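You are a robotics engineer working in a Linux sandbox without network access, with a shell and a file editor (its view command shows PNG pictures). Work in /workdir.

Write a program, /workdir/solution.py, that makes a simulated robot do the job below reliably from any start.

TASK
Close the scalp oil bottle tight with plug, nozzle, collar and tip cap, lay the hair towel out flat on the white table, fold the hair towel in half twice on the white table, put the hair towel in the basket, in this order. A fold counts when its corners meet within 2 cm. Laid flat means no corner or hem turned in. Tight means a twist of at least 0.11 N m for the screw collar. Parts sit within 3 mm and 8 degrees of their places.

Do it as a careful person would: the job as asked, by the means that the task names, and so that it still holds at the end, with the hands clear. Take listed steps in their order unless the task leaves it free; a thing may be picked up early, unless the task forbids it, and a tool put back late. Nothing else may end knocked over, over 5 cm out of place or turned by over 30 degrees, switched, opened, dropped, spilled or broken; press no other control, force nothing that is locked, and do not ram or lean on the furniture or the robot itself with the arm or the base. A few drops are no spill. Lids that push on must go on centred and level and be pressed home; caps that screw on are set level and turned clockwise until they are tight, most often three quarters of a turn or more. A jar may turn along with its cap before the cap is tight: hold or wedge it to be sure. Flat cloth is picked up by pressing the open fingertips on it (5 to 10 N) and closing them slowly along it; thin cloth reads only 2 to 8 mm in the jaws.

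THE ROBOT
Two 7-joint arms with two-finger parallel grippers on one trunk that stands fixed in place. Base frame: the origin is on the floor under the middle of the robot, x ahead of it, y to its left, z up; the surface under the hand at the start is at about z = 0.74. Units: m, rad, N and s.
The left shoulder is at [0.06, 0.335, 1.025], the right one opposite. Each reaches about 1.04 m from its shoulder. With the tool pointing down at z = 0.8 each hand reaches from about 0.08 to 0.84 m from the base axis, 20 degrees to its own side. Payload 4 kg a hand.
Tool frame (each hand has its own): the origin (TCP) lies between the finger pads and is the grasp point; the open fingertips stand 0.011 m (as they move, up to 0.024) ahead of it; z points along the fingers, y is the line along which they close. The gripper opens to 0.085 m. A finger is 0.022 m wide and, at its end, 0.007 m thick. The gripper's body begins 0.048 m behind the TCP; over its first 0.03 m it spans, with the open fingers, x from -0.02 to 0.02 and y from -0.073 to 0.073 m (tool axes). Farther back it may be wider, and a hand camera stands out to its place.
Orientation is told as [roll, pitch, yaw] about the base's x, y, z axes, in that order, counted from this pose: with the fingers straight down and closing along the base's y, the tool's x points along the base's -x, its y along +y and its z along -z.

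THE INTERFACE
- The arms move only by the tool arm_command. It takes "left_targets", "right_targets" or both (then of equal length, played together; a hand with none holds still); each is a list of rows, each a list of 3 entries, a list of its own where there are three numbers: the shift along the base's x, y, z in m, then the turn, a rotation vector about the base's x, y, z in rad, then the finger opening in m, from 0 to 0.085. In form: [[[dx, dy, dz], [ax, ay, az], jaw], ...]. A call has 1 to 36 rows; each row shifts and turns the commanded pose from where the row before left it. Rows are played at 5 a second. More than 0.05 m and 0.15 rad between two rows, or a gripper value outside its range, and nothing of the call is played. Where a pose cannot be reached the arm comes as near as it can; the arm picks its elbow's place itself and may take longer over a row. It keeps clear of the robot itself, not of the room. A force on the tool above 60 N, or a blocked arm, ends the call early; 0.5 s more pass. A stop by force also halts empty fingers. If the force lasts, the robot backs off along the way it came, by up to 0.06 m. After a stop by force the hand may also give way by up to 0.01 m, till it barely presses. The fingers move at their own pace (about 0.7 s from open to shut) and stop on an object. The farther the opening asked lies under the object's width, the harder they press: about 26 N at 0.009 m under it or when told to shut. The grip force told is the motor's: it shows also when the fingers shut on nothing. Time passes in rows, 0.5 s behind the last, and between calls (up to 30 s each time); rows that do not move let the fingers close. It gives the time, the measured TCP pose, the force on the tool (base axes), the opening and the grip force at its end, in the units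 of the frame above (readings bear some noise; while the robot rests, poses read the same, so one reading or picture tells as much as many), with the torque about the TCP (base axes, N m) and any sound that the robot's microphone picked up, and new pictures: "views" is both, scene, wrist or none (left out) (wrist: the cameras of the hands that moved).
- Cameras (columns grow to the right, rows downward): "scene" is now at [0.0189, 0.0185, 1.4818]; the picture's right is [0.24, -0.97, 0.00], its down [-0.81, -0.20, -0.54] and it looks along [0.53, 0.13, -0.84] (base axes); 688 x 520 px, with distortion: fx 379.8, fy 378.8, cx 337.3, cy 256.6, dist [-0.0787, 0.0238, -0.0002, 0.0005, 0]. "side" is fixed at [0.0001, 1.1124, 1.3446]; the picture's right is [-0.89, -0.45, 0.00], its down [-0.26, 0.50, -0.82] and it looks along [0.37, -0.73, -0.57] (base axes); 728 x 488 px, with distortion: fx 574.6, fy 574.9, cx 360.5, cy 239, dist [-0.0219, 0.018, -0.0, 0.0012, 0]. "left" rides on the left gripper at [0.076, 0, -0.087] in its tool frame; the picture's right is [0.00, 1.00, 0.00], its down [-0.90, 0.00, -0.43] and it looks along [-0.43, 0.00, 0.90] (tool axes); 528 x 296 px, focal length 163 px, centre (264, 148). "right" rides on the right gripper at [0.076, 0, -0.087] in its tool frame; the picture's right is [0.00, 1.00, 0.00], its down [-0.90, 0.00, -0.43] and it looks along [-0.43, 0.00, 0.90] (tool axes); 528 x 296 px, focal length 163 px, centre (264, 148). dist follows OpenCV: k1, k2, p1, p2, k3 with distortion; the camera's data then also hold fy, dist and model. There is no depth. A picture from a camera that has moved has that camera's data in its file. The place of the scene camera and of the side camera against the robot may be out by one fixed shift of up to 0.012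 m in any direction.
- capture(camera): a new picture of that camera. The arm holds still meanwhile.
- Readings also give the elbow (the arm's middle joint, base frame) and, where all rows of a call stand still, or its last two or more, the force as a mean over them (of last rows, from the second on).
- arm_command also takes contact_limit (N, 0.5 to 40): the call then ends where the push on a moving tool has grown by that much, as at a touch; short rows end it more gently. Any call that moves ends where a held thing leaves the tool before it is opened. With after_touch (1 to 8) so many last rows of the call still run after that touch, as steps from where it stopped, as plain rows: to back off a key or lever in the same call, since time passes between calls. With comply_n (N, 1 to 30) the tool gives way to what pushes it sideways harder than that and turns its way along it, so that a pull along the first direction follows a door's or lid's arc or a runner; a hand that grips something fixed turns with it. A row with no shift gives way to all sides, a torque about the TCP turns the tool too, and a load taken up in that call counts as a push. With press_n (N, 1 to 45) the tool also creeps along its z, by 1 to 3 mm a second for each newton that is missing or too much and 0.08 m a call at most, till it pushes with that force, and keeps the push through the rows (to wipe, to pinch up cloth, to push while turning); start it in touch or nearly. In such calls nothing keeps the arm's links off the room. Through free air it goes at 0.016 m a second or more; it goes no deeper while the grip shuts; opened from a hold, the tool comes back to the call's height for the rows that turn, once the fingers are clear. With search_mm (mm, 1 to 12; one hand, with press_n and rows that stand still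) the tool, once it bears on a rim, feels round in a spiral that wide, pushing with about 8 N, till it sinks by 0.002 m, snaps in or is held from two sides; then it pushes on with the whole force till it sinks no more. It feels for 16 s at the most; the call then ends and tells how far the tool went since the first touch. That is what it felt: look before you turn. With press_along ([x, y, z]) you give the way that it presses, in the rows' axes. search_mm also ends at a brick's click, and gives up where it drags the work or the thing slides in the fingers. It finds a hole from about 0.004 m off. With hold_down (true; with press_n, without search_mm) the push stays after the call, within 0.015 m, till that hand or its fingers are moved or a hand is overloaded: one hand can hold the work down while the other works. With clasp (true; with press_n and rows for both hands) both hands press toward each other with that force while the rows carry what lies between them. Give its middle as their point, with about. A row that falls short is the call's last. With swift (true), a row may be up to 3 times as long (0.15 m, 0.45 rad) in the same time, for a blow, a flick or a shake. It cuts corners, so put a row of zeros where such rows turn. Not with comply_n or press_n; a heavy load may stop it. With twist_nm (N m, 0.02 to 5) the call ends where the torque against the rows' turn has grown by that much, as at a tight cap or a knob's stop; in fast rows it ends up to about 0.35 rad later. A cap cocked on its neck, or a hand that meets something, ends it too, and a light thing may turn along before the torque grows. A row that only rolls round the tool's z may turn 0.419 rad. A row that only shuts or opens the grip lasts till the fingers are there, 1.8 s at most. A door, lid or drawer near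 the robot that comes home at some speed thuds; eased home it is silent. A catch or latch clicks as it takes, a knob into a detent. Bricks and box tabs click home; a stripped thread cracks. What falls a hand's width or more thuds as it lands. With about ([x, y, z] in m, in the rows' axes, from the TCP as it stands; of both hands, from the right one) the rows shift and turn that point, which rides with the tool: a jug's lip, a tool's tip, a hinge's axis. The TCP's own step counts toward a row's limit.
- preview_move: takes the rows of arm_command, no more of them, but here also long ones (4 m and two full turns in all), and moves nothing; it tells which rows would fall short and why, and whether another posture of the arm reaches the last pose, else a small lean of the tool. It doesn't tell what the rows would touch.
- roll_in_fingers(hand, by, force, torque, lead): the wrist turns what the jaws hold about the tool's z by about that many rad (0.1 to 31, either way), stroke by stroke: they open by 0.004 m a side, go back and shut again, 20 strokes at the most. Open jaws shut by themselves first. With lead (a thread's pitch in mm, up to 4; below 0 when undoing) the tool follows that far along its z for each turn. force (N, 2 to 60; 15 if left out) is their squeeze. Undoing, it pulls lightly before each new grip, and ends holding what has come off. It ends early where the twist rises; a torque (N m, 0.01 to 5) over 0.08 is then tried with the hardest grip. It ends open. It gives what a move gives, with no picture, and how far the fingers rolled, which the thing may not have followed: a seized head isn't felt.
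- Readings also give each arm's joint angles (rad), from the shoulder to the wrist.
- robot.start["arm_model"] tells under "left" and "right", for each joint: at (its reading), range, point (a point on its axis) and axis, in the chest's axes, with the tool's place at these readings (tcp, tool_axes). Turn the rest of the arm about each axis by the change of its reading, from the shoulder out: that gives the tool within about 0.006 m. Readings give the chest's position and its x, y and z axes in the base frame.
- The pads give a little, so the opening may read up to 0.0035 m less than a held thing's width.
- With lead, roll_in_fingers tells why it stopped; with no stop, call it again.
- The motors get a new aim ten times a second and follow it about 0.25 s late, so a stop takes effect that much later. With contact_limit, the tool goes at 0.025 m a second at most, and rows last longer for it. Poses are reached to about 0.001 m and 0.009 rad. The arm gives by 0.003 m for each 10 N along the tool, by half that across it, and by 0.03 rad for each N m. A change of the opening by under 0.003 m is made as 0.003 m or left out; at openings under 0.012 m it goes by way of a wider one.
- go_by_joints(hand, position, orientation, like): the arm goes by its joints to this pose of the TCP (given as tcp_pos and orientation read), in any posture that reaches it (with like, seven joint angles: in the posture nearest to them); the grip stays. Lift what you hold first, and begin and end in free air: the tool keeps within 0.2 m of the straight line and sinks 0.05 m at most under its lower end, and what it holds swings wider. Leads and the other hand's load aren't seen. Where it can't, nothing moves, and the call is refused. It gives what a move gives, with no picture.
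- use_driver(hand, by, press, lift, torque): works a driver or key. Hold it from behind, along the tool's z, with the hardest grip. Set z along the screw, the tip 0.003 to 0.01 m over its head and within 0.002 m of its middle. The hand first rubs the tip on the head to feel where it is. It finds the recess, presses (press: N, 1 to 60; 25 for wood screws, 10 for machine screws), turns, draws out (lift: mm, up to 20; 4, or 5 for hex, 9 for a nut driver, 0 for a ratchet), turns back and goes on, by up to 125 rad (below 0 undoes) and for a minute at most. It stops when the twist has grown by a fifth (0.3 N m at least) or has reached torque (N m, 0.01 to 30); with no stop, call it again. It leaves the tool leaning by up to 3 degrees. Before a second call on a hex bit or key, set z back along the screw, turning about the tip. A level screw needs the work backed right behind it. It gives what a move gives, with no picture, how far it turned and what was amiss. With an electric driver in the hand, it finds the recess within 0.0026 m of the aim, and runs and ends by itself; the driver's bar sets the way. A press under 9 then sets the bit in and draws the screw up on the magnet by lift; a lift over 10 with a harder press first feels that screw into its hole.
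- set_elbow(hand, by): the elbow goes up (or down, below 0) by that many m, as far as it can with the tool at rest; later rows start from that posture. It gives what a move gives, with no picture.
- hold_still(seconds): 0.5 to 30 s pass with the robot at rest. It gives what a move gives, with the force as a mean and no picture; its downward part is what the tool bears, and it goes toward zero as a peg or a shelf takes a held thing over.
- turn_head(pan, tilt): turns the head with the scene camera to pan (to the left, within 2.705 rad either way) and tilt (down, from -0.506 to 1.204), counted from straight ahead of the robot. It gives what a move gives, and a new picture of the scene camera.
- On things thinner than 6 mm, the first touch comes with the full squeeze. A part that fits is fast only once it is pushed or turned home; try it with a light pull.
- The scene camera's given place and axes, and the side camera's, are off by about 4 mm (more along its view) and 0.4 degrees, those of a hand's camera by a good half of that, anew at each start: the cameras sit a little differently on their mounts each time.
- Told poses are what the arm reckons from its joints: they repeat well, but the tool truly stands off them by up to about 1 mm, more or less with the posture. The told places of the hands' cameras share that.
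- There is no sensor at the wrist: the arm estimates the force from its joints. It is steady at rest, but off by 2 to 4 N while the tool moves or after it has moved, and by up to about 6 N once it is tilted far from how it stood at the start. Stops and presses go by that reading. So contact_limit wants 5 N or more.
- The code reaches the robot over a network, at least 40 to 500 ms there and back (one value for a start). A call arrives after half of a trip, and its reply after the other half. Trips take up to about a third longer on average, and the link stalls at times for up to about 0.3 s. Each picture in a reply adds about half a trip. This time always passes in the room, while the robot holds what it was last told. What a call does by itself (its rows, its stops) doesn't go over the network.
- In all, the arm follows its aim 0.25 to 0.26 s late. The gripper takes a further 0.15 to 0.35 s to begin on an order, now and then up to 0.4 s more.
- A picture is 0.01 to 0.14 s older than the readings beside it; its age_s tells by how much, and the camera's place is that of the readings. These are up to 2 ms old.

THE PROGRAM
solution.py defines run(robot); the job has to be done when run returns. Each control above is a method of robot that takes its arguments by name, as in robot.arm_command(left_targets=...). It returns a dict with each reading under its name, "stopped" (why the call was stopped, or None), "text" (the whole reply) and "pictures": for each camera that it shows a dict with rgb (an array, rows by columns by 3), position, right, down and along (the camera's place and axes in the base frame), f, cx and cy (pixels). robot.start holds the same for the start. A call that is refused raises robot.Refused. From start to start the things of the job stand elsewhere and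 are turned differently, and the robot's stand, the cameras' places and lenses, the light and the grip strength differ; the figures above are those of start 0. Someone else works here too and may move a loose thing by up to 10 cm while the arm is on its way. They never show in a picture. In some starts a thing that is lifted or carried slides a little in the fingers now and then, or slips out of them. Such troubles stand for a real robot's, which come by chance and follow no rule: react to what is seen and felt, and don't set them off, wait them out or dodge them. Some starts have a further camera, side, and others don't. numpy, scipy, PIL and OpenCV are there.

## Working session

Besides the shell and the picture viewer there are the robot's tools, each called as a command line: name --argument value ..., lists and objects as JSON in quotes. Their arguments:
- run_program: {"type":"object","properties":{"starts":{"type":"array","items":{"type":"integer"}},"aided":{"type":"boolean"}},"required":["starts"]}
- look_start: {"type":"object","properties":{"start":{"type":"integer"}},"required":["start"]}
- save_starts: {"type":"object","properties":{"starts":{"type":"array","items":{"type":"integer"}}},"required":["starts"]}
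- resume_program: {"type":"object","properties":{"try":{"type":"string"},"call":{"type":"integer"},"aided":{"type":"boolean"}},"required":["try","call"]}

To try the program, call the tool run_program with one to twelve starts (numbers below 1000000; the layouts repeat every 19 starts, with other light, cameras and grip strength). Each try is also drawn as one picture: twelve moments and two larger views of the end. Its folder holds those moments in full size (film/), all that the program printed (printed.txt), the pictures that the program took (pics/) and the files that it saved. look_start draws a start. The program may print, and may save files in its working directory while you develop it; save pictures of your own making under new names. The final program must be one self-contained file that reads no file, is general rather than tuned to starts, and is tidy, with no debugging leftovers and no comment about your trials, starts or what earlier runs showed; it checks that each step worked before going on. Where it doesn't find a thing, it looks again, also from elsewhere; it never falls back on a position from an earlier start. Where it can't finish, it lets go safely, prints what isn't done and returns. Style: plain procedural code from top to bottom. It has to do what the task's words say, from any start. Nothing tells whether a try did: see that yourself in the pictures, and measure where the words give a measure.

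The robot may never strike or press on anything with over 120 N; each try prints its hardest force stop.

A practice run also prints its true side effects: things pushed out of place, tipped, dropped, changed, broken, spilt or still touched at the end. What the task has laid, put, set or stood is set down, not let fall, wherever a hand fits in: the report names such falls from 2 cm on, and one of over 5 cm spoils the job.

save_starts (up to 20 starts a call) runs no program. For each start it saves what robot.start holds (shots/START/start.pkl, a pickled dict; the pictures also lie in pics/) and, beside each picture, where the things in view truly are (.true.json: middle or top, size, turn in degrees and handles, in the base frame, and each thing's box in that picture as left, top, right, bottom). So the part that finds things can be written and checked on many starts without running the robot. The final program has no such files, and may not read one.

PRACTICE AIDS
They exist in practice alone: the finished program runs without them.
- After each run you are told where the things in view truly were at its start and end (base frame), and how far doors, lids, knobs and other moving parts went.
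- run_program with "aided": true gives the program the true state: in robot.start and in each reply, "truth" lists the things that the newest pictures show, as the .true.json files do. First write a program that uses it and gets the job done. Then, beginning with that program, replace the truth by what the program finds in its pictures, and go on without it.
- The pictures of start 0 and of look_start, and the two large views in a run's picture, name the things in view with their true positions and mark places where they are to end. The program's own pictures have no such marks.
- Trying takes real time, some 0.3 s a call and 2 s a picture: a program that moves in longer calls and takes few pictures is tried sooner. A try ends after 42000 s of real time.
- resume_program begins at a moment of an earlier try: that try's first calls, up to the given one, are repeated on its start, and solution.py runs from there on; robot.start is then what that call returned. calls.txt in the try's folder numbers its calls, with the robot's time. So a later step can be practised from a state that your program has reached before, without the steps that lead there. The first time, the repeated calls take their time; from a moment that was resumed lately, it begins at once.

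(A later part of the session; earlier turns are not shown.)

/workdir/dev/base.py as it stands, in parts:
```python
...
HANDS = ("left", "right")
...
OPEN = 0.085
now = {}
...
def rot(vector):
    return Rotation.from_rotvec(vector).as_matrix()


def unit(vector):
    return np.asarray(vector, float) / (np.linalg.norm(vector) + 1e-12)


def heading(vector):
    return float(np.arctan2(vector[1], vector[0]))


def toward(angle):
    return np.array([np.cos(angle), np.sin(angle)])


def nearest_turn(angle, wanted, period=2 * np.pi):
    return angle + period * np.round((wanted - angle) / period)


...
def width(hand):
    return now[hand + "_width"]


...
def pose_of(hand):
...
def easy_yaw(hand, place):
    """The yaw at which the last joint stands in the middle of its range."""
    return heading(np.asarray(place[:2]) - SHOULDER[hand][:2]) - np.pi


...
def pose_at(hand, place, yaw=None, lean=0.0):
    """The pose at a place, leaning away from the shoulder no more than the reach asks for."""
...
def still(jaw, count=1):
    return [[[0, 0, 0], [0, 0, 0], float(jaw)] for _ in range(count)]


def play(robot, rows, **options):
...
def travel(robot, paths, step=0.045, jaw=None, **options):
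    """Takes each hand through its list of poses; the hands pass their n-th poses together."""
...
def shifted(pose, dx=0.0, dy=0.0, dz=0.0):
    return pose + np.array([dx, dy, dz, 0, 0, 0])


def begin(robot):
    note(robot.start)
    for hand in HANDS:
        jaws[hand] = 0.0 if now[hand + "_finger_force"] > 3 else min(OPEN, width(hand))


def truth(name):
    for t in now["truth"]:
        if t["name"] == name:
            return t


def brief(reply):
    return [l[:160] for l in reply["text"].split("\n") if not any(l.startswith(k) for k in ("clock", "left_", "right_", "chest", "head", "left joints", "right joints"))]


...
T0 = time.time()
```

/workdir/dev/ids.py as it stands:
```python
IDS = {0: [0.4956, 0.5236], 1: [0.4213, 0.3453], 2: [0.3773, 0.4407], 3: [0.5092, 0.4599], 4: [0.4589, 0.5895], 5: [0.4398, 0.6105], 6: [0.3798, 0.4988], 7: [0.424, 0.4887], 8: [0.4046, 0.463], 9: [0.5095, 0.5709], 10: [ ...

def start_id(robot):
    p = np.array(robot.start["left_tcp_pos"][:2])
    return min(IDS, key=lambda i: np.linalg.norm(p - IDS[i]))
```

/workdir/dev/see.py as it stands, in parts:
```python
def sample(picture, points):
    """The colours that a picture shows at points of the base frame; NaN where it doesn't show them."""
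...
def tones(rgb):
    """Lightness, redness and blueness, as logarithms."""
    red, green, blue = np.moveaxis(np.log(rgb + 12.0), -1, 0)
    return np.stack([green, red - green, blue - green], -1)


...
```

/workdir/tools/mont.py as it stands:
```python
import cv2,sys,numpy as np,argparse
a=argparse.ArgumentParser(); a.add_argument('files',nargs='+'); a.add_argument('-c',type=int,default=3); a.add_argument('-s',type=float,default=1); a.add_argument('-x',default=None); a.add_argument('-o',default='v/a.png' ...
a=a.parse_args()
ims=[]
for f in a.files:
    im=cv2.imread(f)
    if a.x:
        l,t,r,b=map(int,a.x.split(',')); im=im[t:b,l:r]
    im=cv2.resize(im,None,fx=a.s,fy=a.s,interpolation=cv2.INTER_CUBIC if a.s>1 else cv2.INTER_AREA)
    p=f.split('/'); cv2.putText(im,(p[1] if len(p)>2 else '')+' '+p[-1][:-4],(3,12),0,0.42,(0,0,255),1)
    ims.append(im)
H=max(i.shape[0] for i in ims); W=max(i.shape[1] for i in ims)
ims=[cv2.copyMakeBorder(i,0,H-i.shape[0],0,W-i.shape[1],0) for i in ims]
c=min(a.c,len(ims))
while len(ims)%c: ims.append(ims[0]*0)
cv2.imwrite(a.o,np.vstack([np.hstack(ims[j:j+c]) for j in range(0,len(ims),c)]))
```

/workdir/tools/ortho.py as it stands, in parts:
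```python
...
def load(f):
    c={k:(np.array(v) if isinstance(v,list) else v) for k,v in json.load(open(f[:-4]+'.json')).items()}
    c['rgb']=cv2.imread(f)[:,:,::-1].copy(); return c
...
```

```bash
cd /workdir; for r in 008 009 010 011 012 013; do echo "== $r"; sed -n '/^def run/,$p' runs/${r}_start0/solution.py | cut -c1-230 | head -48; done 2>/dev/null | sed -n '1,400p' | awk '/^== 012/,0'; ls runs/012_start0/pics runs/013_start0/pics | grep png | tr '\n' ' '
```

```text
== 012
def run(robot):
    begin(robot)
    L = lambda *p: pose_at("left", p)
    R = lambda *p: pose_at("right", p)
    c = corners("rel")
    d = unit(unit((c[2] - c[1])[:2]) + unit((c[0] - c[1])[:2]))
    pinch(robot, "right", c[1][:2] + 0.042 * d, heading(d) + np.pi / 2, 0.058)
    edge = heading(c[2] - c[1])
    ry = pose_of("right")[3] + np.pi / 2 - edge
    move(robot, "right", shifted(pose_of("right"), dz=0.05)); show("up", "right")
    travel(robot, {"left": [pose_at("left", (0.60, 0.33, 0.9), -np.pi / 2), pose_at("left", (0.62, 0.31, 1.1), -np.pi / 2 + 0.3)], "right": [pose_at("right", (0.5, 0.04, 0.92), ry), pose_at("right", (0.62, -0.01, 1.1), ry)]}, view
    travel(robot, {"left": [shifted(pose_of("left"), dy=0.04)], "right": [shifted(pose_of("right"), dy=-0.04)]}, step=0.005, contact_limit=5, views="scene"); show("sp", "left"); show("sp", "right"); corners("sp")
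    both(robot, (0.66, 1.04), (0.60, 0.94), (0.44, 0.80), (0.38, 0.78), step=0.02, views="scene"); corners("laid")
    travel(robot, {h: [shifted(pose_of(h), dz=-0.01)] for h in HANDS}, step=0.01)
    play(robot, {h: still(0.04) for h in HANDS}); corners("open")
    travel(robot, {h: [shifted(pose_of(h), dz=0.08)] for h in HANDS}, views="wrist"); corners("up")
    travel(robot, {"left": [L(0.4, 0.55, 1.05)], "right": [R(0.4, -0.3, 1.05)]}, views="scene"); corners("end")
== 013
def run(robot):
    begin(robot)
    L = lambda *p: pose_at("left", p)
    R = lambda *p: pose_at("right", p)
    b = truth("basket")["centre"]
    p = grip_pose("right", (b[0], b[1] - 0.113), 0.785, np.pi / 2)
    move(robot, "right", shifted(p, dz=0.06), p, jaw=0.035)
    play(robot, {"right": still(0)}); show("rim", "right")
    move(robot, "right", shifted(p, dy=-0.085), step=0.02, views="wrist"); show("slid", "right")
    play(robot, {"right": still(0.035)})
    move(robot, "right", shifted(p, dy=-0.085, dz=0.1)); print(truth("basket"))
    c = corners("rel")
    pinch2(robot, {"left": (c[2][:2] + [0.03, -0.03], np.pi / 4), "right": at_corner(c, 1)})
    yl, yr = pose_of("left")[3], pose_of("right")[3]
    travel(robot, {"left": [pose_at("left", (0.42, 0.345, 0.88), yl), pose_at("left", (0.55, 0.28, 1.09), yl)], "right": [pose_at("right", (0.42, -0.02, 0.88), yr), pose_at("right", (0.55, -0.08, 1.09), yr)]}, step=0.03)
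    travel(robot, {"left": [shifted(pose_of("left"), dy=0.03)], "right": [shifted(pose_of("right"), dy=-0.03)]}, step=0.005, contact_limit=5, views="scene"); show("sp", "left"); show("sp", "right"); corners("sp")
    both(robot, (0.66, 1.08), (0.655, 1.04), (0.60, 0.94), (0.44, 0.80), (0.375, 0.77), step=0.02); corners("laid")
    play(robot, {h: still(0.058) for h in HANDS}); corners("open")
    lift(robot, 0.08); corners("up")
    travel(robot, {"left": [L(0.4, 0.55, 1.05)], "right": [R(0.4, -0.3, 1.05)]}, views="scene"); corners("end")
033_right.png 033_scene.png 039_scene.png 040_scene.png 041_scene.png 044_left.png 044_right.png 045_scene.png 049_scene.png 052_right.png 061_scene.png 066_scene.png 
```

```bash
cd /workdir; for r in 007 008 009 010 011; do echo "== $r $(head -1 runs/${r}_start0/calls.txt) .. $(tail -1 runs/${r}_start0/calls.txt)"; sed -n '/^def run/,$p' runs/${r}_start0/solution.py | grep -v "L = \|R = \|begin" | cut -c1-260 | head -22; done; python3 tools/mont.py $(ls runs/010_start0/pics/*scene.png runs/011_start0/pics/*scene.png runs/012_start0/pics/*scene.png runs/013_start0/pics/*scene.png | head -20) -c 5 -s 1 -x 170,60,500,340
```

```text
== 007 1 6.3 s arm_command .. 7 27.5 s arm_command
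def run(robot):
    c = np.array(truth("hair towel")["own_corners"][2])
    p = c[:2] + 0.015 * np.array([0.87, -0.5]) - 0.02 * np.array([0.5, 0.87])
    travel(robot, {"left": [grip_pose("left", p, 0.9, 1.05)], "right": [pose_at("right", [0.4, -0.3, 1.0])]}, views="wrist"); show("s", "left"); show("s", "right")
    pinch(robot, "left", p, 1.05, 0.06)
    move(robot, "left", L(0.48, 0.18, 0.95), L(0.46, 0.08, 1.15), L(0.42, 0.04, 1.26), views="scene"); show("hang", "left"); corners("h")
    move(robot, "left", L(0.42, 0.04, 1.2), L(0.55, 0.15, 1.03), L(0.72, 0.28, 0.88), views="scene"); show("laid", "left"); c = corners("l")
    move(robot, "right", R(c[0][0], c[0][1], 0.92), views="both"); show("look", "right"); c = corners("l")
== 008 1 6.3 s arm_command .. 15 49.6 s capture
def run(robot):
    c = corners("s")
    p = c[0][:2] + 0.03 * toward(0.8)
    pinch(robot, "right", p, 0.8 + np.pi / 2, 0.04)
    corners("p")
    r = pose_of("right")
    move(robot, "right", shifted(r, dz=0.06), views="wrist"); show("up", "right"); corners("p")
    travel(robot, {"left": [L(0.62, 0.33, 1.05), pose_at("left", (0.52, 0.37, 1.08), -np.pi / 2)], "right": [R(0.5, -0.02, 1.05), pose_at("right", (0.52, -0.05, 1.08), -1.5 * np.pi)]}, views="scene"); show("sp", "left"); show("sp", "right"); corners("sp")
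    for k in range(3):
        travel(robot, {"left": [shifted(pose_of("left"), dy=0.01)], "right": [shifted(pose_of("right"), dy=-0.01)]}, step=0.005, views="scene"); show("sp", "left"); show("sp", "right"); corners("sp")
        if now["left_force"][1] < -5: break
    note(robot.capture(camera="side"))
== 009 1 6.3 s arm_command .. 20 60.9 s arm_command
def run(robot):
    travel(robot, {"left": [pose_at("left", (0.44, 0.37, 1.02), -np.pi / 2)], "right": [pose_at("right", (0.44, -0.05, 1.02), -1.5 * np.pi)]})
    both(robot, (0.44, 0.99), (0.5, 0.90), (0.60, 0.83), step=0.03, views="scene"); corners("laid")
    move(robot, "left", pose_at("left", (0.61, 0.33, 0.79), -np.pi / 2))
    play(robot, {"left": still(0.04)}); show("rel", "left")
    move(robot, "left", L(0.61, 0.33, 0.86), L(0.45, 0.3, 0.98), views="both"); c = corners("rel")
== 010 1 6.3 s arm_command .. 31 85.2 s arm_command
def run(robot):
    move(robot, "right", pose_at("right", (0.60, -0.02, 0.785), -1.5 * np.pi))
    play(robot, {"right": still(0.04)}); show("rel", "right")
    move(robot, "right", shifted(pose_of("right"), dz=0.08), views="both"); c = corners("rel")
    d = unit(unit((c[2] - c[1])[:2]) + unit((c[0] - c[1])[:2]))
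    pinch(robot, "right", c[1][:2] + 0.03 * d, heading(d) + np.pi / 2, 0.035)
    edge = heading(c[2] - c[1])
    ry = pose_of("right")[3] + np.pi / 2 - edge
    move(robot, "right", shifted(pose_of("right"), dz=0.05)); show("up", "right")
    travel(robot, {"left": [pose_at("left", (0.60, 0.33, 0.9), -np.pi / 2), pose_at("left", (0.62, 0.32, 1.08), -np.pi / 2 + 0.3)], "right": [pose_at("right", (0.5, 0.04, 0.92), ry), pose_at("right", (0.62, -0.02, 1.08), ry)]}, views="scene"); show("sp", "left
    travel(robot, {"left": [shifted(pose_of("left"), dy=0.03)], "right": [shifted(pose_of("right"), dy=-0.03)]}, step=0.005, contact_limit=5, views="scene"); show("sp", "left"); show("sp", "right"); corners("sp")
    both(robot, (0.63, 1.0), (0.57, 0.92), (0.43, 0.80), (0.38, 0.78), step=0.02, views="scene"); corners("laid")
    travel(robot, {h: [shifted(pose_of(h), dz=-0.01)] for h in HANDS}, step=0.01)
    play(robot, {h: still(0.04) for h in HANDS}); corners("open")
    travel(robot, {h: [shifted(pose_of(h), dz=0.08)] for h in HANDS}, views="wrist"); corners("up")
    travel(robot, {"left": [L(0.4, 0.55, 1.05)], "right": [R(0.4, -0.3, 1.05)]}, views="scene"); corners("end")
== 011 1 6.3 s arm_command .. 69 171.2 s arm_command
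def run(robot):
    h = "right"
    for d, jaw, rel, press, steps, side in [(0.045, 0.06, 1.57, 7, 4, 0), (0.045, 0.05, 0, 7, 4, 0), (0.037, 0.04, 1.57, 7, 8, 0), (0.042, 0.05, 0.785, 7, 4, -0.014), (0.03, 0.07, 1.57, 7, 4, 0), (0.04, 0.05, 1.57, 12, 4, 0), (0.04, 0.05, 1.57, 4, 4, 0)]:
        c = np.array(truth("hair towel")["own_corners"])
        b = unit(unit((c[2] - c[1])[:2]) + unit((c[0] - c[1])[:2]))
        xy = c[1][:2] + d * b - side * np.array([-b[1], b[0]])
        p = grip_pose(h, xy, 0.775, heading(b) + rel)
        move(robot, h, shifted(p, dz=0.03), p, jaw=jaw)
        move(robot, h, shifted(p, dz=-0.025), step=0.005, contact_limit=6)
        z0, t0 = tcp(h)[2], now["clock"]
        play(robot, {h: [still(j)[0] for j in np.linspace(jaw, 0.014, steps)] + still(0, 2)}, press_n=press)
        w0, f0, z1, t1 = width(h), now[h + "_finger_force"], tcp(h)[2], now["clock"]
        q = pose_of(h)
        move(robot, h, shifted(q, dz=0.06), step=0.02, views="wrist")
        up = np.array(truth("hair towel")["own_corners"][1]) - tcp(h)
        w1, f1 = width(h), now[h + "_finger_force"]
        move(robot, h, shifted(q, dz=0.004), step=0.02)
        play(robot, {h: still(0.03)})
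        move(robot, h, shifted(q, dz=0.04), views="wrist")
        print((d, jaw, rel, press, steps), "z", z0, z1, "dt", round(t1 - t0, 1), "w", w0, f0, "up", w1, f1, up.round(3), "after", (np.array(truth("hair towel")["own_corners"][1]) - c[1]).round(3), flush=True)
```

View /workdir/v/a.png

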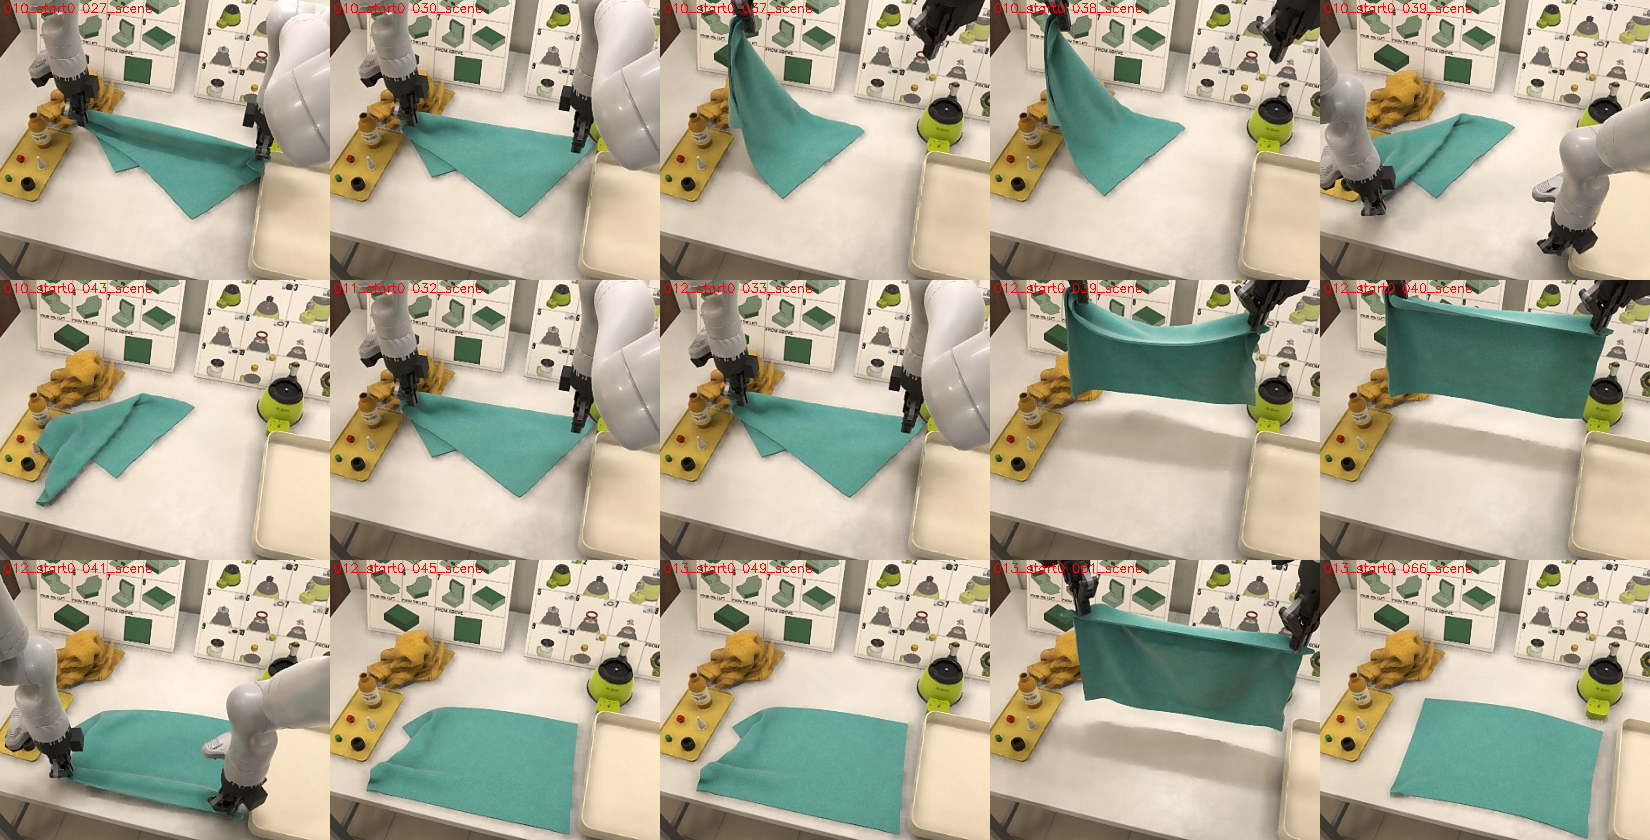

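```bash
cd /workdir; cat > tools/t2.py <<'E'
import sys,json,pickle
exec(open('dev/base.py').read()); exec(open('dev/see.py').read())
L=json.load(open('tools/layouts.json'))
out={}
for s in range(19):
    st=pickle.load(open(f'shots/{s}/start.pkl','rb')); l=L[str(s)]
    T=np.array(l['hair towel']['centre'][:2])+[.136,.008]
    c=lambda n:np.array(l[n]['centre'])
    for cam in ('left','right','scene'):
        p={k:np.array(v) if isinstance(v,list) else v for k,v in st['pictures'][cam].items()}
        def at(P,r=0.01):
            P=np.array(P)+np.random.RandomState(0).uniform(-r,r,(30,3))*[1,1,0]
            t=tones(sample(p,P)); 
            if np.isnan(t).any(): return None
            t=np.median(t,0)
            return t if t[0]>3.9 else None
        w=at([*(T+[-.22,.15]),.74])
        pts={'table2':[*(T+[-.3,-.15]),.74],'table3':[*(T+[.05,.0]),.74],'table4':[*(T+[-.2,.5]),.74],'towel':[*(T+[-.235,.035]),.745],'basket':c('basket')*[1,1,0]+[0,0,.744],'tray':c('small yellow tray')+[0,0,0],'shirt':[*(T+[.03,.26]),.77],'bottle':c('scalp oil bottle')+[0,0,.03]}
        if w is None: continue
        out.setdefault((cam[0]=='s','white'),[]).append(w)
        for n,P in pts.items():
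            t=at(P,0.004)
            if t is not None: out.setdefault((cam[0]=='s',n),[]).append(t-w)
for k,v in sorted(out.items()):
    v=np.array(v); print(k,len(v),*[np.percentile(v[:,i],[0,10,50,90,100]).round(2) for i in range(3)])
E
python3 tools/t2.py
```

```text
Traceback (most recent call last):
  File "/workdir/tools/t2.py", line 18, in <module>
    pts={'table2':[*(T+[-.3,-.15]),.74],'table3':[*(T+[.05,.0]),.74],'table4':[*(T+[-.2,.5]),.74],'towel':[*(T+[-.235,.035]),.745],'basket':c('basket')*[1,1,0]+[0,0,.744],'tray':c('small yellow tray')+[0,0,0],'shirt':[*(T+[.03,.26]),.77],'bottle':c('scalp oil bottle')+[0,0,.03]}
                                                                                                                                                                                  ~^^^^^^^^^^^^^^^^^^^^^
  File "/workdir/tools/t2.py", line 8, in <lambda>
    c=lambda n:np.array(l[n]['centre'])
                        ~^^^
KeyError: 'small yellow tray'
```

```bash
cd /workdir; python3 - <<'E'
import json,glob
L={}
for s in range(19):
    l={}
    for f in glob.glob(f'shots/{s}/pics/*.true.json'):
        d=json.load(open(f))
        for t in (d if isinstance(d,list) else d.get('things',[])): l[t['name']]=t
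    L[str(s)]=l
    print(s,[n for n in ('small yellow tray','basket','hair towel','scalp oil bottle','white table') if n not in l],end='; ')
json.dump(L,open('tools/layouts.json','w'))
E
sed -i "s/c=lambda n:np.array(l\[n\]\['centre'\])/c=lambda n:np.array(l[n]['centre']) if n in l else np.array([-1,0,0.])/" tools/t2.py; python3 tools/t2.py
```

```text
0 []; 1 []; 2 []; 3 []; 4 []; 5 []; 6 []; 7 []; 8 []; 9 []; 10 ['small yellow tray']; 11 []; 12 []; 13 []; 14 []; 15 ['white table']; 16 []; 17 []; 18 []; (False, 'basket') 30 [-0.45 -0.03  0.02  0.08  0.13] [-0.05  0.    0.02  0.03  0.04] [-0.11 -0.08 -0.07 -0.05 -0.02]
(False, 'bottle') 38 [-1.   -0.86 -0.65 -0.46 -0.19] [0.06 0.27 0.29 0.35 0.38] [-1.02 -0.89 -0.75 -0.62 -0.05]
(False, 'shirt') 36 [-1.6  -1.03 -0.75 -0.48 -0.36] [0.02 0.21 0.25 0.31 0.33] [-0.99 -0.92 -0.77 -0.58  0.01]
(False, 'table2') 36 [-0.1  -0.03  0.01  0.05  0.08] [-0.02 -0.01 -0.    0.    0.04] [-0.06 -0.    0.01  0.02  0.04]
(False, 'table3') 36 [-1.59 -1.38  0.02  0.07  0.12] [-0.05 -0.01 -0.    0.01  0.09] [-0.14 -0.03  0.01  0.03  0.07]
(False, 'table4') 33 [-0.15 -0.13 -0.08 -0.    0.1 ] [-0.03 -0.    0.01  0.02  0.09] [-0.05 -0.02 -0.01  0.01  0.07]
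(False, 'towel') 38 [-0.81 -0.51 -0.36 -0.26 -0.25] [-0.55 -0.53 -0.5  -0.43 -0.38] [-0.09 -0.04 -0.01 -0.    0.  ]
(False, 'tray') 36 [-0.36 -0.28 -0.2  -0.16 -0.09] [0.04 0.07 0.12 0.13 0.2 ] [-0.66 -0.6  -0.48 -0.21 -0.11]
(False, 'white') 38 [5.14 5.27 5.39 5.55 5.59] [-0.02 -0.    0.03  0.07  0.1 ] [-0.14 -0.13 -0.1  -0.06 -0.03]
(True, 'basket') 19 [-0.1  -0.02  0.03  0.07  0.1 ] [-0.01  0.01  0.02  0.03  0.04] [-0.08 -0.07 -0.06 -0.05 -0.04]
(True, 'bottle') 18 [-0.99 -0.91 -0.77 -0.61 -0.48] [0.16 0.28 0.31 0.34 0.37] [-1.02 -0.97 -0.83 -0.67 -0.27]
(True, 'shirt') 19 [-1.18 -1.07 -0.82 -0.56 -0.44] [0.23 0.24 0.26 0.29 0.31] [-0.99 -0.91 -0.78 -0.68 -0.67]
(True, 'table2') 19 [-0.11 -0.02  0.03  0.07  0.08] [-0.02 -0.01 -0.01  0.    0.01] [-0.01  0.01  0.01  0.02  0.03]
(True, 'table3') 18 [-1.49 -0.7   0.05  0.1   0.1 ] [-0.03 -0.02 -0.01  0.01  0.08] [-0.07 -0.    0.01  0.03  0.04]
(True, 'table4') 19 [-0.14 -0.13 -0.08 -0.04  0.1 ] [-0.03  0.    0.01  0.02  0.05] [-0.03 -0.02 -0.    0.01  0.06]
(True, 'towel') 19 [-0.43 -0.4  -0.31 -0.25 -0.08] [-0.54 -0.53 -0.48 -0.31 -0.05] [-0.03 -0.02 -0.01  0.    0.01]
(True, 'tray') 18 [-0.29 -0.27 -0.23 -0.19 -0.17] [0.12 0.12 0.13 0.14 0.15] [-0.7  -0.67 -0.64 -0.55 -0.47]
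(True, 'white') 19 [5.24 5.26 5.4  5.55 5.56] [-0.01  0.    0.04  0.06  0.08] [-0.16 -0.14 -0.1  -0.07 -0.06]
```

```bash
cd /workdir; cat > dev/towel.py <<'E'

TABLE = 0.74
LONG, SHORT = 0.45, 0.30
CELL = 0.002


def across(vector):
    return np.array([-vector[1], vector[0]])


def plan(picture, middle, z, size=0.8, cell=CELL):
    """A square of a level plane: its points and the tones that a picture shows there."""
    steps = np.arange(-size / 2, size / 2, cell)
    xy = np.stack(np.meshgrid(middle[0] + steps, middle[1] + steps, indexing="ij"), -1)
    return xy, tones(sample(picture, np.dstack([xy, np.full(xy.shape[:2], z)])))


def teal(tone):
    return (tone[..., 1] < -0.2) & (tone[..., 2] - tone[..., 1] > 0.2)


def towel_outline(picture, middle, z, size=0.8):
    """The towel's outline, anticlockwise with a point every 2 mm, or None."""
    xy, tone = plan(picture, middle, z, size)
    mask = cv2.morphologyEx(teal(tone).astype(np.uint8), cv2.MORPH_OPEN, np.ones((3, 3)))
    found = cv2.findContours(mask, cv2.RETR_EXTERNAL, cv2.CHAIN_APPROX_NONE)[0]
    best = max(found, key=cv2.contourArea, default=None)
    if best is None or cv2.contourArea(best) * CELL ** 2 < 0.008:
        return None
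    line = ndimage.gaussian_filter1d(xy[best[:, 0, 1], best[:, 0, 0]], 1.5, axis=0, mode="wrap")
    if cv2.contourArea(line.astype(np.float32), True) < 0:
        line = line[::-1]
    run = np.r_[0, np.cumsum(np.linalg.norm(np.diff(line, axis=0), axis=1))]
    return np.stack([np.interp(np.arange(0, run[-1], CELL), run, line[:, i]) for i in range(2)], 1)


def tips_of(outline, span=0.045):
    """The outline's tips: index, place, inner angle and the heading into the cloth."""
    count = int(span / CELL)
    onward, back = np.roll(outline, -count, 0) - outline, np.roll(outline, count, 0) - outline
    start = np.arctan2(onward[:, 1], onward[:, 0])
    angle = (np.arctan2(back[:, 1], back[:, 0]) - start) % (2 * np.pi)
    least = (angle == ndimage.minimum_filter1d(angle, 2 * count, mode="wrap")) & (angle < 2.3)
    return [{"at": i, "xy": outline[i], "angle": angle[i], "into": start[i] + angle[i] / 2} for i in np.flatnonzero(least)]


def short_hems(outline):
    """Pairs of tips that a straight, short hem joins, each with how far it is from a clean one."""
    tips, hems = tips_of(outline), []
    for first, second in zip(tips, tips[1:] + tips[:1]):
        chord = second["xy"] - first["xy"]
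        between = np.roll(outline, -first["at"], 0)[:(second["at"] - first["at"]) % len(outline) + 1]
        bulge = np.abs((between - first["xy"]) @ across(unit(chord))).max()
        if abs(np.linalg.norm(chord) - SHORT) < 0.05 and bulge < 0.025:
            flaw = abs(np.linalg.norm(chord) - SHORT) + bulge + 0.02 * sum(abs(tip["angle"] - 1.65) for tip in (first, second))
            hems.append((flaw, first, second))
    return hems


def rectangle(outline):
    """The rectangle that fits an outline: middle, unit vector along x-most sides, size along and across, worst gap."""
    corners = cv2.boxPoints(cv2.minAreaRect(outline.astype(np.float32))).astype(float)
    sides = np.roll(corners, -1, 0) - corners
    along = unit(max(sides, key=lambda side: unit(side)[0]))
    for _ in range(2):
        local = outline @ np.array([along, across(along)]).T
        low, high = local.min(0), local.max(0)
        side = np.argmin(np.hstack([local - low, high - local]), 1)
        inner = np.abs(local - (low + high) / 2) < (high - low) / 2 - 0.02
        own = [local[(side == k) & inner[:, 1 - k % 2]] for k in range(4)]
        if min(map(len, own)) < 10:
            return outline.mean(0), along, high - low, 1.0
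        lean = np.mean([np.polyfit(own[k][:, 1 - k % 2], own[k][:, k % 2], 1)[0] * (1 if k % 2 else -1) for k in range(4)])
        edges = np.array([np.median(own[k][:, k % 2]) for k in range(4)])
        middle = (edges[:2] + edges[2:]) / 2 @ np.array([along, across(along)])
        along = toward(heading(along) + lean)
    size = edges[2:] - edges[:2]
    local = (outline - middle) @ np.array([along, across(along)]).T
    gap = np.abs((np.abs(local) - size / 2).max(1)).max()
    return middle, along, size, gap


def park(robot, hand):
    """Takes a hand up and aside, where it hides nothing."""
    side = 1 if hand == "left" else -1
    here = pose_of(hand)
    aside = pose_at(hand, (0.36, place["towel"][1] + side * 0.33, 1.05))
    return [pose_at(hand, (*here[:2], max(here[2], 0.93)), here[3]), aside]


def look_at_towel(robot, middle, z=TABLE + 0.006, height=1.12):
    here = pose_of("left")
    above = [pose_at("left", (*here[:2], max(here[2], 0.93)), here[3]), pose_at("left", (*middle, height), -np.pi / 2)]
    reply = travel(robot, {"left": above, "right": park(robot, "right")}, jaw=OPEN, views="wrist")
    outline = towel_outline(reply["pictures"]["left"], middle, z)
    seen(outline, reply["pictures"]["left"], middle, z)
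    return outline


def grip_yaws(grips, ends, turn):
    """For each hand the yaw that closes the fingers as wanted, suits its wrist and keeps its camera off the other hand."""
    def cost(yaws):
        strain, spots = 0, []
        for (hand, (xy, _)), yaw in zip(grips.items(), yaws):
            strain += max(abs(yaw - easy_yaw(hand, xy)), abs(yaw + turn - easy_yaw(hand, ends[hand]))) ** 3
            spots.append(np.array([xy, xy - 0.076 * toward(yaw)]))
        gap = np.linalg.norm(spots[0][:, None] - spots[-1], axis=2).min() if len(spots) > 1 else 1
        return strain + 1000 * max(0, 0.13 - gap)

    choices = [[nearest_turn(closing - np.pi / 2, -np.pi, np.pi) + k * np.pi for k in (-1, 0, 1)] for _, closing in grips.values()]
    return dict(zip(grips, min(itertools.product(*choices), key=cost)))


def pinch(robot, poses, jaw, press):
    """Presses the open fingertips on the cloth and closes them along it."""
    travel(robot, {hand: [shifted(pose, dz=0.16), shifted(pose, dz=0.06)] for hand, pose in poses.items()}, jaw=jaw)
    travel(robot, {hand: [pose] for hand, pose in poses.items()}, step=0.02)
    rows = still(jaw, 6) + [still(gap)[0] for gap in np.linspace(jaw, 0.028, 5)[1:]] + still(0)
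    play(robot, {hand: rows for hand in poses}, press_n=press)
    for hand in poses:
        show("pinched", hand)


def lay_path(leg, drag, low):
    """Distances before its end, and heights, of the way that trails a hanging cloth out on a surface."""
    return [(leg + drag + 0.02, leg + 0.025), (leg + drag - 0.015, leg - 0.012), (leg - 0.04, leg - 0.03),
            (0.075, low + 0.055), (0.025, low + 0.01), (0.0, low)]


def relay(robot, grips, body, end, trail, leg, jaw=0.058, press=8, least=0.0015, drag=0.0, low=0.035, rise=0.5, height=0.031, floor=TABLE, lean=0.0, path=None):
    """Pinches the towel, lets it hang and lays it down again.

    grips gives each hand's place and closing heading, and body the heading from there to the cloth that is to trail.
    The middle of the grips comes down at end, with that cloth lying toward the heading trail, leg long."""
    middle = np.mean([xy for xy, _ in grips.values()], 0)
    turn = nearest_turn(trail - body, 0)
    arms = {hand: xy - middle for hand, (xy, _) in grips.items()}
    turned = {hand: rot([0, 0, turn])[:2, :2] @ arm for hand, arm in arms.items()}
    yaws = grip_yaws(grips, {hand: end + arm for hand, arm in turned.items()}, turn)

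    def carry(stations, **options):
        paths = {hand: [pose_at(hand, (*(xy + rot([0, 0, share * turn])[:2, :2] @ arms[hand]), z), yaws[hand] + share * turn)
                        for xy, z, share in stations] for hand in grips}
        reply = travel(robot, paths, **options)
        log("carry", *brief(reply), [(pose_of(hand).round(2).tolist(), width(hand)) for hand in grips])
        corners("c")
        return reply

    poses = {hand: pose_at(hand, (*xy, TABLE + height), yaws[hand]) for hand, (xy, _) in grips.items()}
    if lean:
        for hand in poses:
            poses[hand][4:] = -lean * across(toward(body))
    pinch(robot, poses, jaw, press)
    corners("pinched")
    held = all(width(hand) > least for hand in grips)
    if held:
        way = [(end + back * toward(trail), floor + z, 1) for back, z in path or lay_path(leg, drag, low)]
        top = max(way[0][1] + 0.02, TABLE + leg + 0.03)
        over = middle + rise * leg * toward(body)
        carry([(middle, TABLE + 0.08, 0), (over, top, 0), ((over + way[0][0]) / 2, top, 0.5), (way[0][0], top, 1)], step=0.03)
        play(robot, {hand: still(0, 4) for hand in grips}, views="scene")
        corners("hang")
        carry(way, step=0.015, views="scene")
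        held = all(width(hand) > least for hand in grips)
    play(robot, {hand: still(jaw) for hand in grips})
    travel(robot, {hand: [shifted(pose_of(hand), dz=0.1)] for hand in grips}, step=0.03)
    corners("released")
    return held


def at_tip(tip):
    return tip["xy"] + 0.042 * toward(tip["into"]), tip["into"] + np.pi / 2


def flatten(robot):
    middle = place["towel"]
    slant = np.arctan2(SHORT, LONG)
    looked, last = place["heap"], None
    for _ in range(7):
        outline = look_at_towel(robot, looked)
        looked = middle
        _, along, size, gap = rectangle(outline)
        if gap < 0.015 and np.abs(size - [LONG, SHORT]).max() < 0.015:
            return outline
        tips = tips_of(outline)
        hems = short_hems(outline)
        ends = max(itertools.combinations(tips, 2), key=lambda pair: np.linalg.norm(pair[0]["xy"] - pair[1]["xy"]), default=None)
        if hems and last != "tip":
            _, first, second = min(hems, key=lambda hem: hem[0] + 0.1 * (hem[1]["xy"][0] + hem[2]["xy"][0]) / 2)
            body = heading(across(second["xy"] - first["xy"]))
            trail = 0 if np.cos(body) > 0 else np.pi
            pair = (first, second) if trail == 0 else (second, first)
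            last = "hem"
            log("ACTION", last, trail)
            relay(robot, dict(zip(HANDS, map(at_tip, pair))), body, middle - (LONG / 2 - 0.03) * toward(trail), trail, LONG - 0.03)
        elif ends and last != "diagonal" and np.linalg.norm(ends[0]["xy"] - ends[1]["xy"]) > 0.44:
            pair = sorted(ends, key=lambda tip: -tip["xy"] @ toward(1.0))
            body = heading(across(pair[0]["xy"] - pair[1]["xy"]))
            last = "diagonal"
            log("ACTION", last)
            relay(robot, dict(zip(HANDS, map(at_tip, pair))), body, middle - [0, 0.02], slant + np.pi / 2, 0.25, rise=0)
        else:
            tip = min(tips, key=lambda tip: tip["angle"])
            last = "tip"
            log("ACTION", last)
            relay(robot, {"left": at_tip(tip)}, tip["into"], middle + 0.225 * toward(slant), slant + np.pi, 0.5, rise=0.2)
    return None


def fold_once(robot, outline):
    middle, along, size, _ = rectangle(outline)
    side = across(along) + V["skew"] * along
    line = middle + V["off1"] * along
    grips = {hand: (line + sign * (SHORT / 2 - 0.025) * side, heading(along)) for hand, sign in zip(HANDS, (1, -1))}
    return relay(robot, grips, heading(along), place["towel"] - [0.19, 0], 0, LONG / 2, drag=V["drag1"], rise=0)


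def two_grips(middle, along, size, offset):
    far = middle + offset * across(along) + (size[0] / 2 - 0.022) * along
    return {"left": (far, heading(across(along))), "right": (far - 0.17 * along, heading(across(along)))}


def fold_twice(robot, outline):
    middle, along, size, _ = rectangle(outline)
    return relay(robot, two_grips(middle, along, size, V["off2"]), heading(across(along)), place["towel"] + [-0.08, 0.01], np.pi / 2, SHORT / 2,
                 jaw=0.068, press=11, least=0.007, drag=V["drag2"], low=0.045, rise=0, height=0.037)


def stow(robot, outline):
    middle, along, size, _ = rectangle(outline)
    grips = two_grips(middle, along, size, -size[1] / 2 + V["nose"])
    path = [(0.26, 0.16), (0.19, 0.155), (0.15, 0.135), (0.11, 0.115), (0.06, 0.085), (0.02, 0.055), (0, 0.047)]
    return relay(robot, grips, heading(across(along)), place["basket"] + [-0.005, -0.075], np.pi / 2, SHORT / 2,
                 jaw=0.07, press=8, least=0.003, rise=0.3, height=0.043, floor=TABLE + 0.004, lean=V["lean"], path=path)
E
cat > dev/dbg.py <<'E'

import itertools
place = {}
V = {}
LOG = open("log.txt", "w")


def log(*what):
    print(*what, file=LOG, flush=True)


def show(tag, hand):
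    log(tag, "t", now["clock"], "r", round(time.time() - T0), hand[0], pose_of(hand).round(3).tolist(), "F", now[hand + "_force"], "w", now[hand + "_width"], now[hand + "_finger_force"], *brief(now))


def corners(tag):
    t = now.get("truth") and truth("hair towel")
    log("  ", tag, now["clock"], t and (np.array(t["own_corners"]) * 1000).round().astype(int).tolist(), t and t["lies_open"])
    return t and np.array(t["own_corners"])


count = [0]


def seen(outline, picture, middle, z):
    count[0] += 1
    steps = np.arange(-0.4, 0.4, CELL)
    xy = np.stack(np.meshgrid(middle[0] - steps, middle[1] - steps, indexing="ij"), -1)
    im = np.nan_to_num(sample(picture, np.dstack([xy, np.full(xy.shape[:2], z)]))).astype(np.uint8)[..., ::-1].copy()
    px = lambda p: tuple(int(round(v)) for v in ((middle - p[:2] + 0.4) / CELL)[::-1])
    c = corners("look %d" % count[0])
    if outline is not None:
        for tip in tips_of(outline):
            cv2.circle(im, px(tip["xy"]), 4, (0, 0, 255), 1)
        m, a, s, g = rectangle(outline)
        log("   rect", m.round(4), round(heading(a), 3), s.round(4), round(g, 4), "tips", [(t["xy"].round(3).tolist(), round(t["angle"], 2)) for t in tips_of(outline)], "hems", [round(h[0], 3) for h in short_hems(outline)])
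    if c is not None:
        for p in c:
            cv2.circle(im, px(p), 2, (255, 0, 255), -1)
    cv2.imwrite("look%02d.png" % count[0], im)
E
cat > dev/r1.py <<'E'


def run(robot):
    begin(robot)
    sid = start_id(robot)
    k = [0, 1, 2, 3, 4, 5, 6, 7, 10, 14, 15, 17].index(sid)
    V.update(off1=[0.008, 0.013][k % 2], drag1=[0.0, 0.06][k // 2 % 2], skew=0.0, off2=[0.008, 0.016, 0.012][k % 3], drag2=[0.08, 0.04][k // 6],
             nose=[0.005, 0.02][k // 3 % 2], lean=[0.0, 0.45][k % 2])
    log("START", sid, V)
    heap = np.array(truth("hair towel")["centre"][:2])
    T = heap + [0.136, 0.008]
    place.update(towel=T + [-0.105, -0.04], heap=heap, basket=np.array(truth("basket")["centre"][:2]))
    travel(robot, {"left": [pose_at("left", (*(heap + [0.03, 0]), 1.18), -np.pi)], "right": park(robot, "right")[1:]}, views="both")
    outline = flatten(robot)
    if outline is None:
        return
    log("FLAT", now["clock"])
    fold_once(robot, outline)
    outline = look_at_towel(robot, place["towel"] - [0.08, 0], TABLE + 0.012, 1.05)
    log("FOLD1", now["clock"])
    fold_twice(robot, outline)
    outline = look_at_towel(robot, place["towel"] + [-0.08, 0.08], TABLE + 0.022, 1.0)
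    log("FOLD2", now["clock"])
    stow(robot, outline)
    log("STOWED", now["clock"])
    travel(robot, {"left": park(robot, "left"), "right": [pose_at("right", (*place["basket"], 0.95)), pose_at("right", (*place["basket"], 1.0), -np.pi)]}, jaw=OPEN, views="both")
    corners("END")
E
cat dev/base.py dev/ids.py dev/see.py dev/dbg.py dev/towel.py dev/r1.py > solution.py
cat > tools/t3.py <<'E'
import sys,pickle,os
os.chdir('/tmp')
exec(open('/workdir/solution.py').read())
for s in (0,3,7,14):
    st=pickle.load(open(f'/workdir/shots/{s}/start.pkl','rb'))
    p={k:np.array(v) if isinstance(v,list) else v for k,v in st['pictures']['right'].items()}
    t0=time.time()
    o=towel_outline(p,np.array([.5,.15]),.746)
    print(s,len(o),[(t['xy'].round(3).tolist(),round(t['angle'],2),round(t['into'],2)) for t in tips_of(o)],rectangle(o),short_hems(o),time.time()-t0)
sys.path.insert(0,'/workdir/tools'); from ortho import load
p=load('/workdir/runs/013_start0/pics/066_scene.png'); o=towel_outline(p,np.array([.5,.1]),.746); print(rectangle(o),[h[0] for h in short_hems(o)])
p=load('/workdir/runs/013_start0/pics/049_scene.png'); o=towel_outline(p,np.array([.5,.1]),.746); print(rectangle(o),[h[0] for h in short_hems(o)])
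E
python3 tools/t3.py
```

```text
0 419 [([0.466, 0.103], np.float64(1.49), np.float64(1.04)), ([0.568, 0.072], np.float64(1.26), np.float64(1.59)), ([0.658, 0.146], np.float64(1.96), np.float64(2.31)), ([0.665, 0.219], np.float64(1.2), np.float64(-2.13)), ([0.536, 0.234], np.float64(1.47), np.float64(-1.99)), ([0.396, 0.226], np.float64(0.93), np.float64(-0.84))] (array([0.52967249, 0.15661759]), array([ 0.98944989, -0.1448755 ]), array([0.24653816, 0.09833664]), np.float64(0.0460543838674771)) [] 0.04596352577209473
3 406 [([0.462, 0.054], np.float64(1.63), np.float64(0.97)), ([0.563, 0.02], np.float64(1.28), np.float64(1.65)), ([0.649, 0.091], np.float64(1.86), np.float64(2.33)), ([0.65, 0.178], np.float64(1.71), np.float64(3.99)), ([0.393, 0.176], np.float64(0.95), np.float64(-0.87))] (array([0.54415979, 0.11617467]), array([0.96828302, 0.24985594]), array([0.21505284, 0.11220714]), np.float64(0.04208078599427996)) [(np.float64(0.08091167273816563), {'at': np.int64(255), 'xy': array([0.65036756, 0.17809323]), 'angle': np.float64(1.7144761825069974), 'into': np.float64(3.9880168987698887)}, {'at': np.int64(395), 'xy': array([0.39305098, 0.17644207]), 'angle': np.float64(0.9468775069837629), 'into': np.float64(-0.8745288960757175)})] 0.023981094360351562
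7 567 [([0.42, 0.111], np.float64(1.52), np.float64(0.95)), ([0.519, 0.079], np.float64(1.14), np.float64(1.8)), ([0.585, 0.148], np.float64(0.53), np.float64(2.82)), ([0.502, 0.188], np.float64(1.01), np.float64(-0.83)), ([0.604, 0.203], np.float64(0.98), np.float64(-2.55)), ([0.351, 0.227], np.float64(0.79), np.float64(-0.85))] (array([0.4837439 , 0.16160655]), array([0.98781062, 0.15566048]), array([0.18346502, 0.08907107]), np.float64(0.044326890703532205)) [(np.float64(0.09337511752504232), {'at': np.int64(401), 'xy': array([0.60393098, 0.20343328]), 'angle': np.float64(0.9750736745311279), 'into': np.float64(-2.5498983220077003)}, {'at': np.int64(560), 'xy': array([0.35120648, 0.22672908]), 'angle': np.float64(0.7873132617337585), 'into': np.float64(-0.8456403294899564)})] 0.023320674896240234
14 306 [([0.558, 0.164], np.float64(0.84), np.float64(0.14)), ([0.662, 0.124], np.float64(1.24), np.float64(1.35)), ([0.772, 0.249], np.float64(0.72), np.float64(-2.3))] (array([0.67530267, 0.1817558 ]), array([0.77638573, 0.63025804]), array([0.206421  , 0.04168014]), np.float64(0.05200607046580009)) [] 0.022492647171020508
(array([0.49204001, 0.10437605]), array([0.99998202, 0.00599646]), array([0.2796183, 0.4273122]), np.float64(0.01324178722200342)) [np.float64(0.038252018182004854), np.float64(0.038897104817873285)]
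(array([0.47293195, 0.16072223]), array([ 0.99994622, -0.01037126]), array([0.28197081, 0.40540907]), np.float64(0.045471995193442166)) [np.float64(0.024220180800896794)]
```

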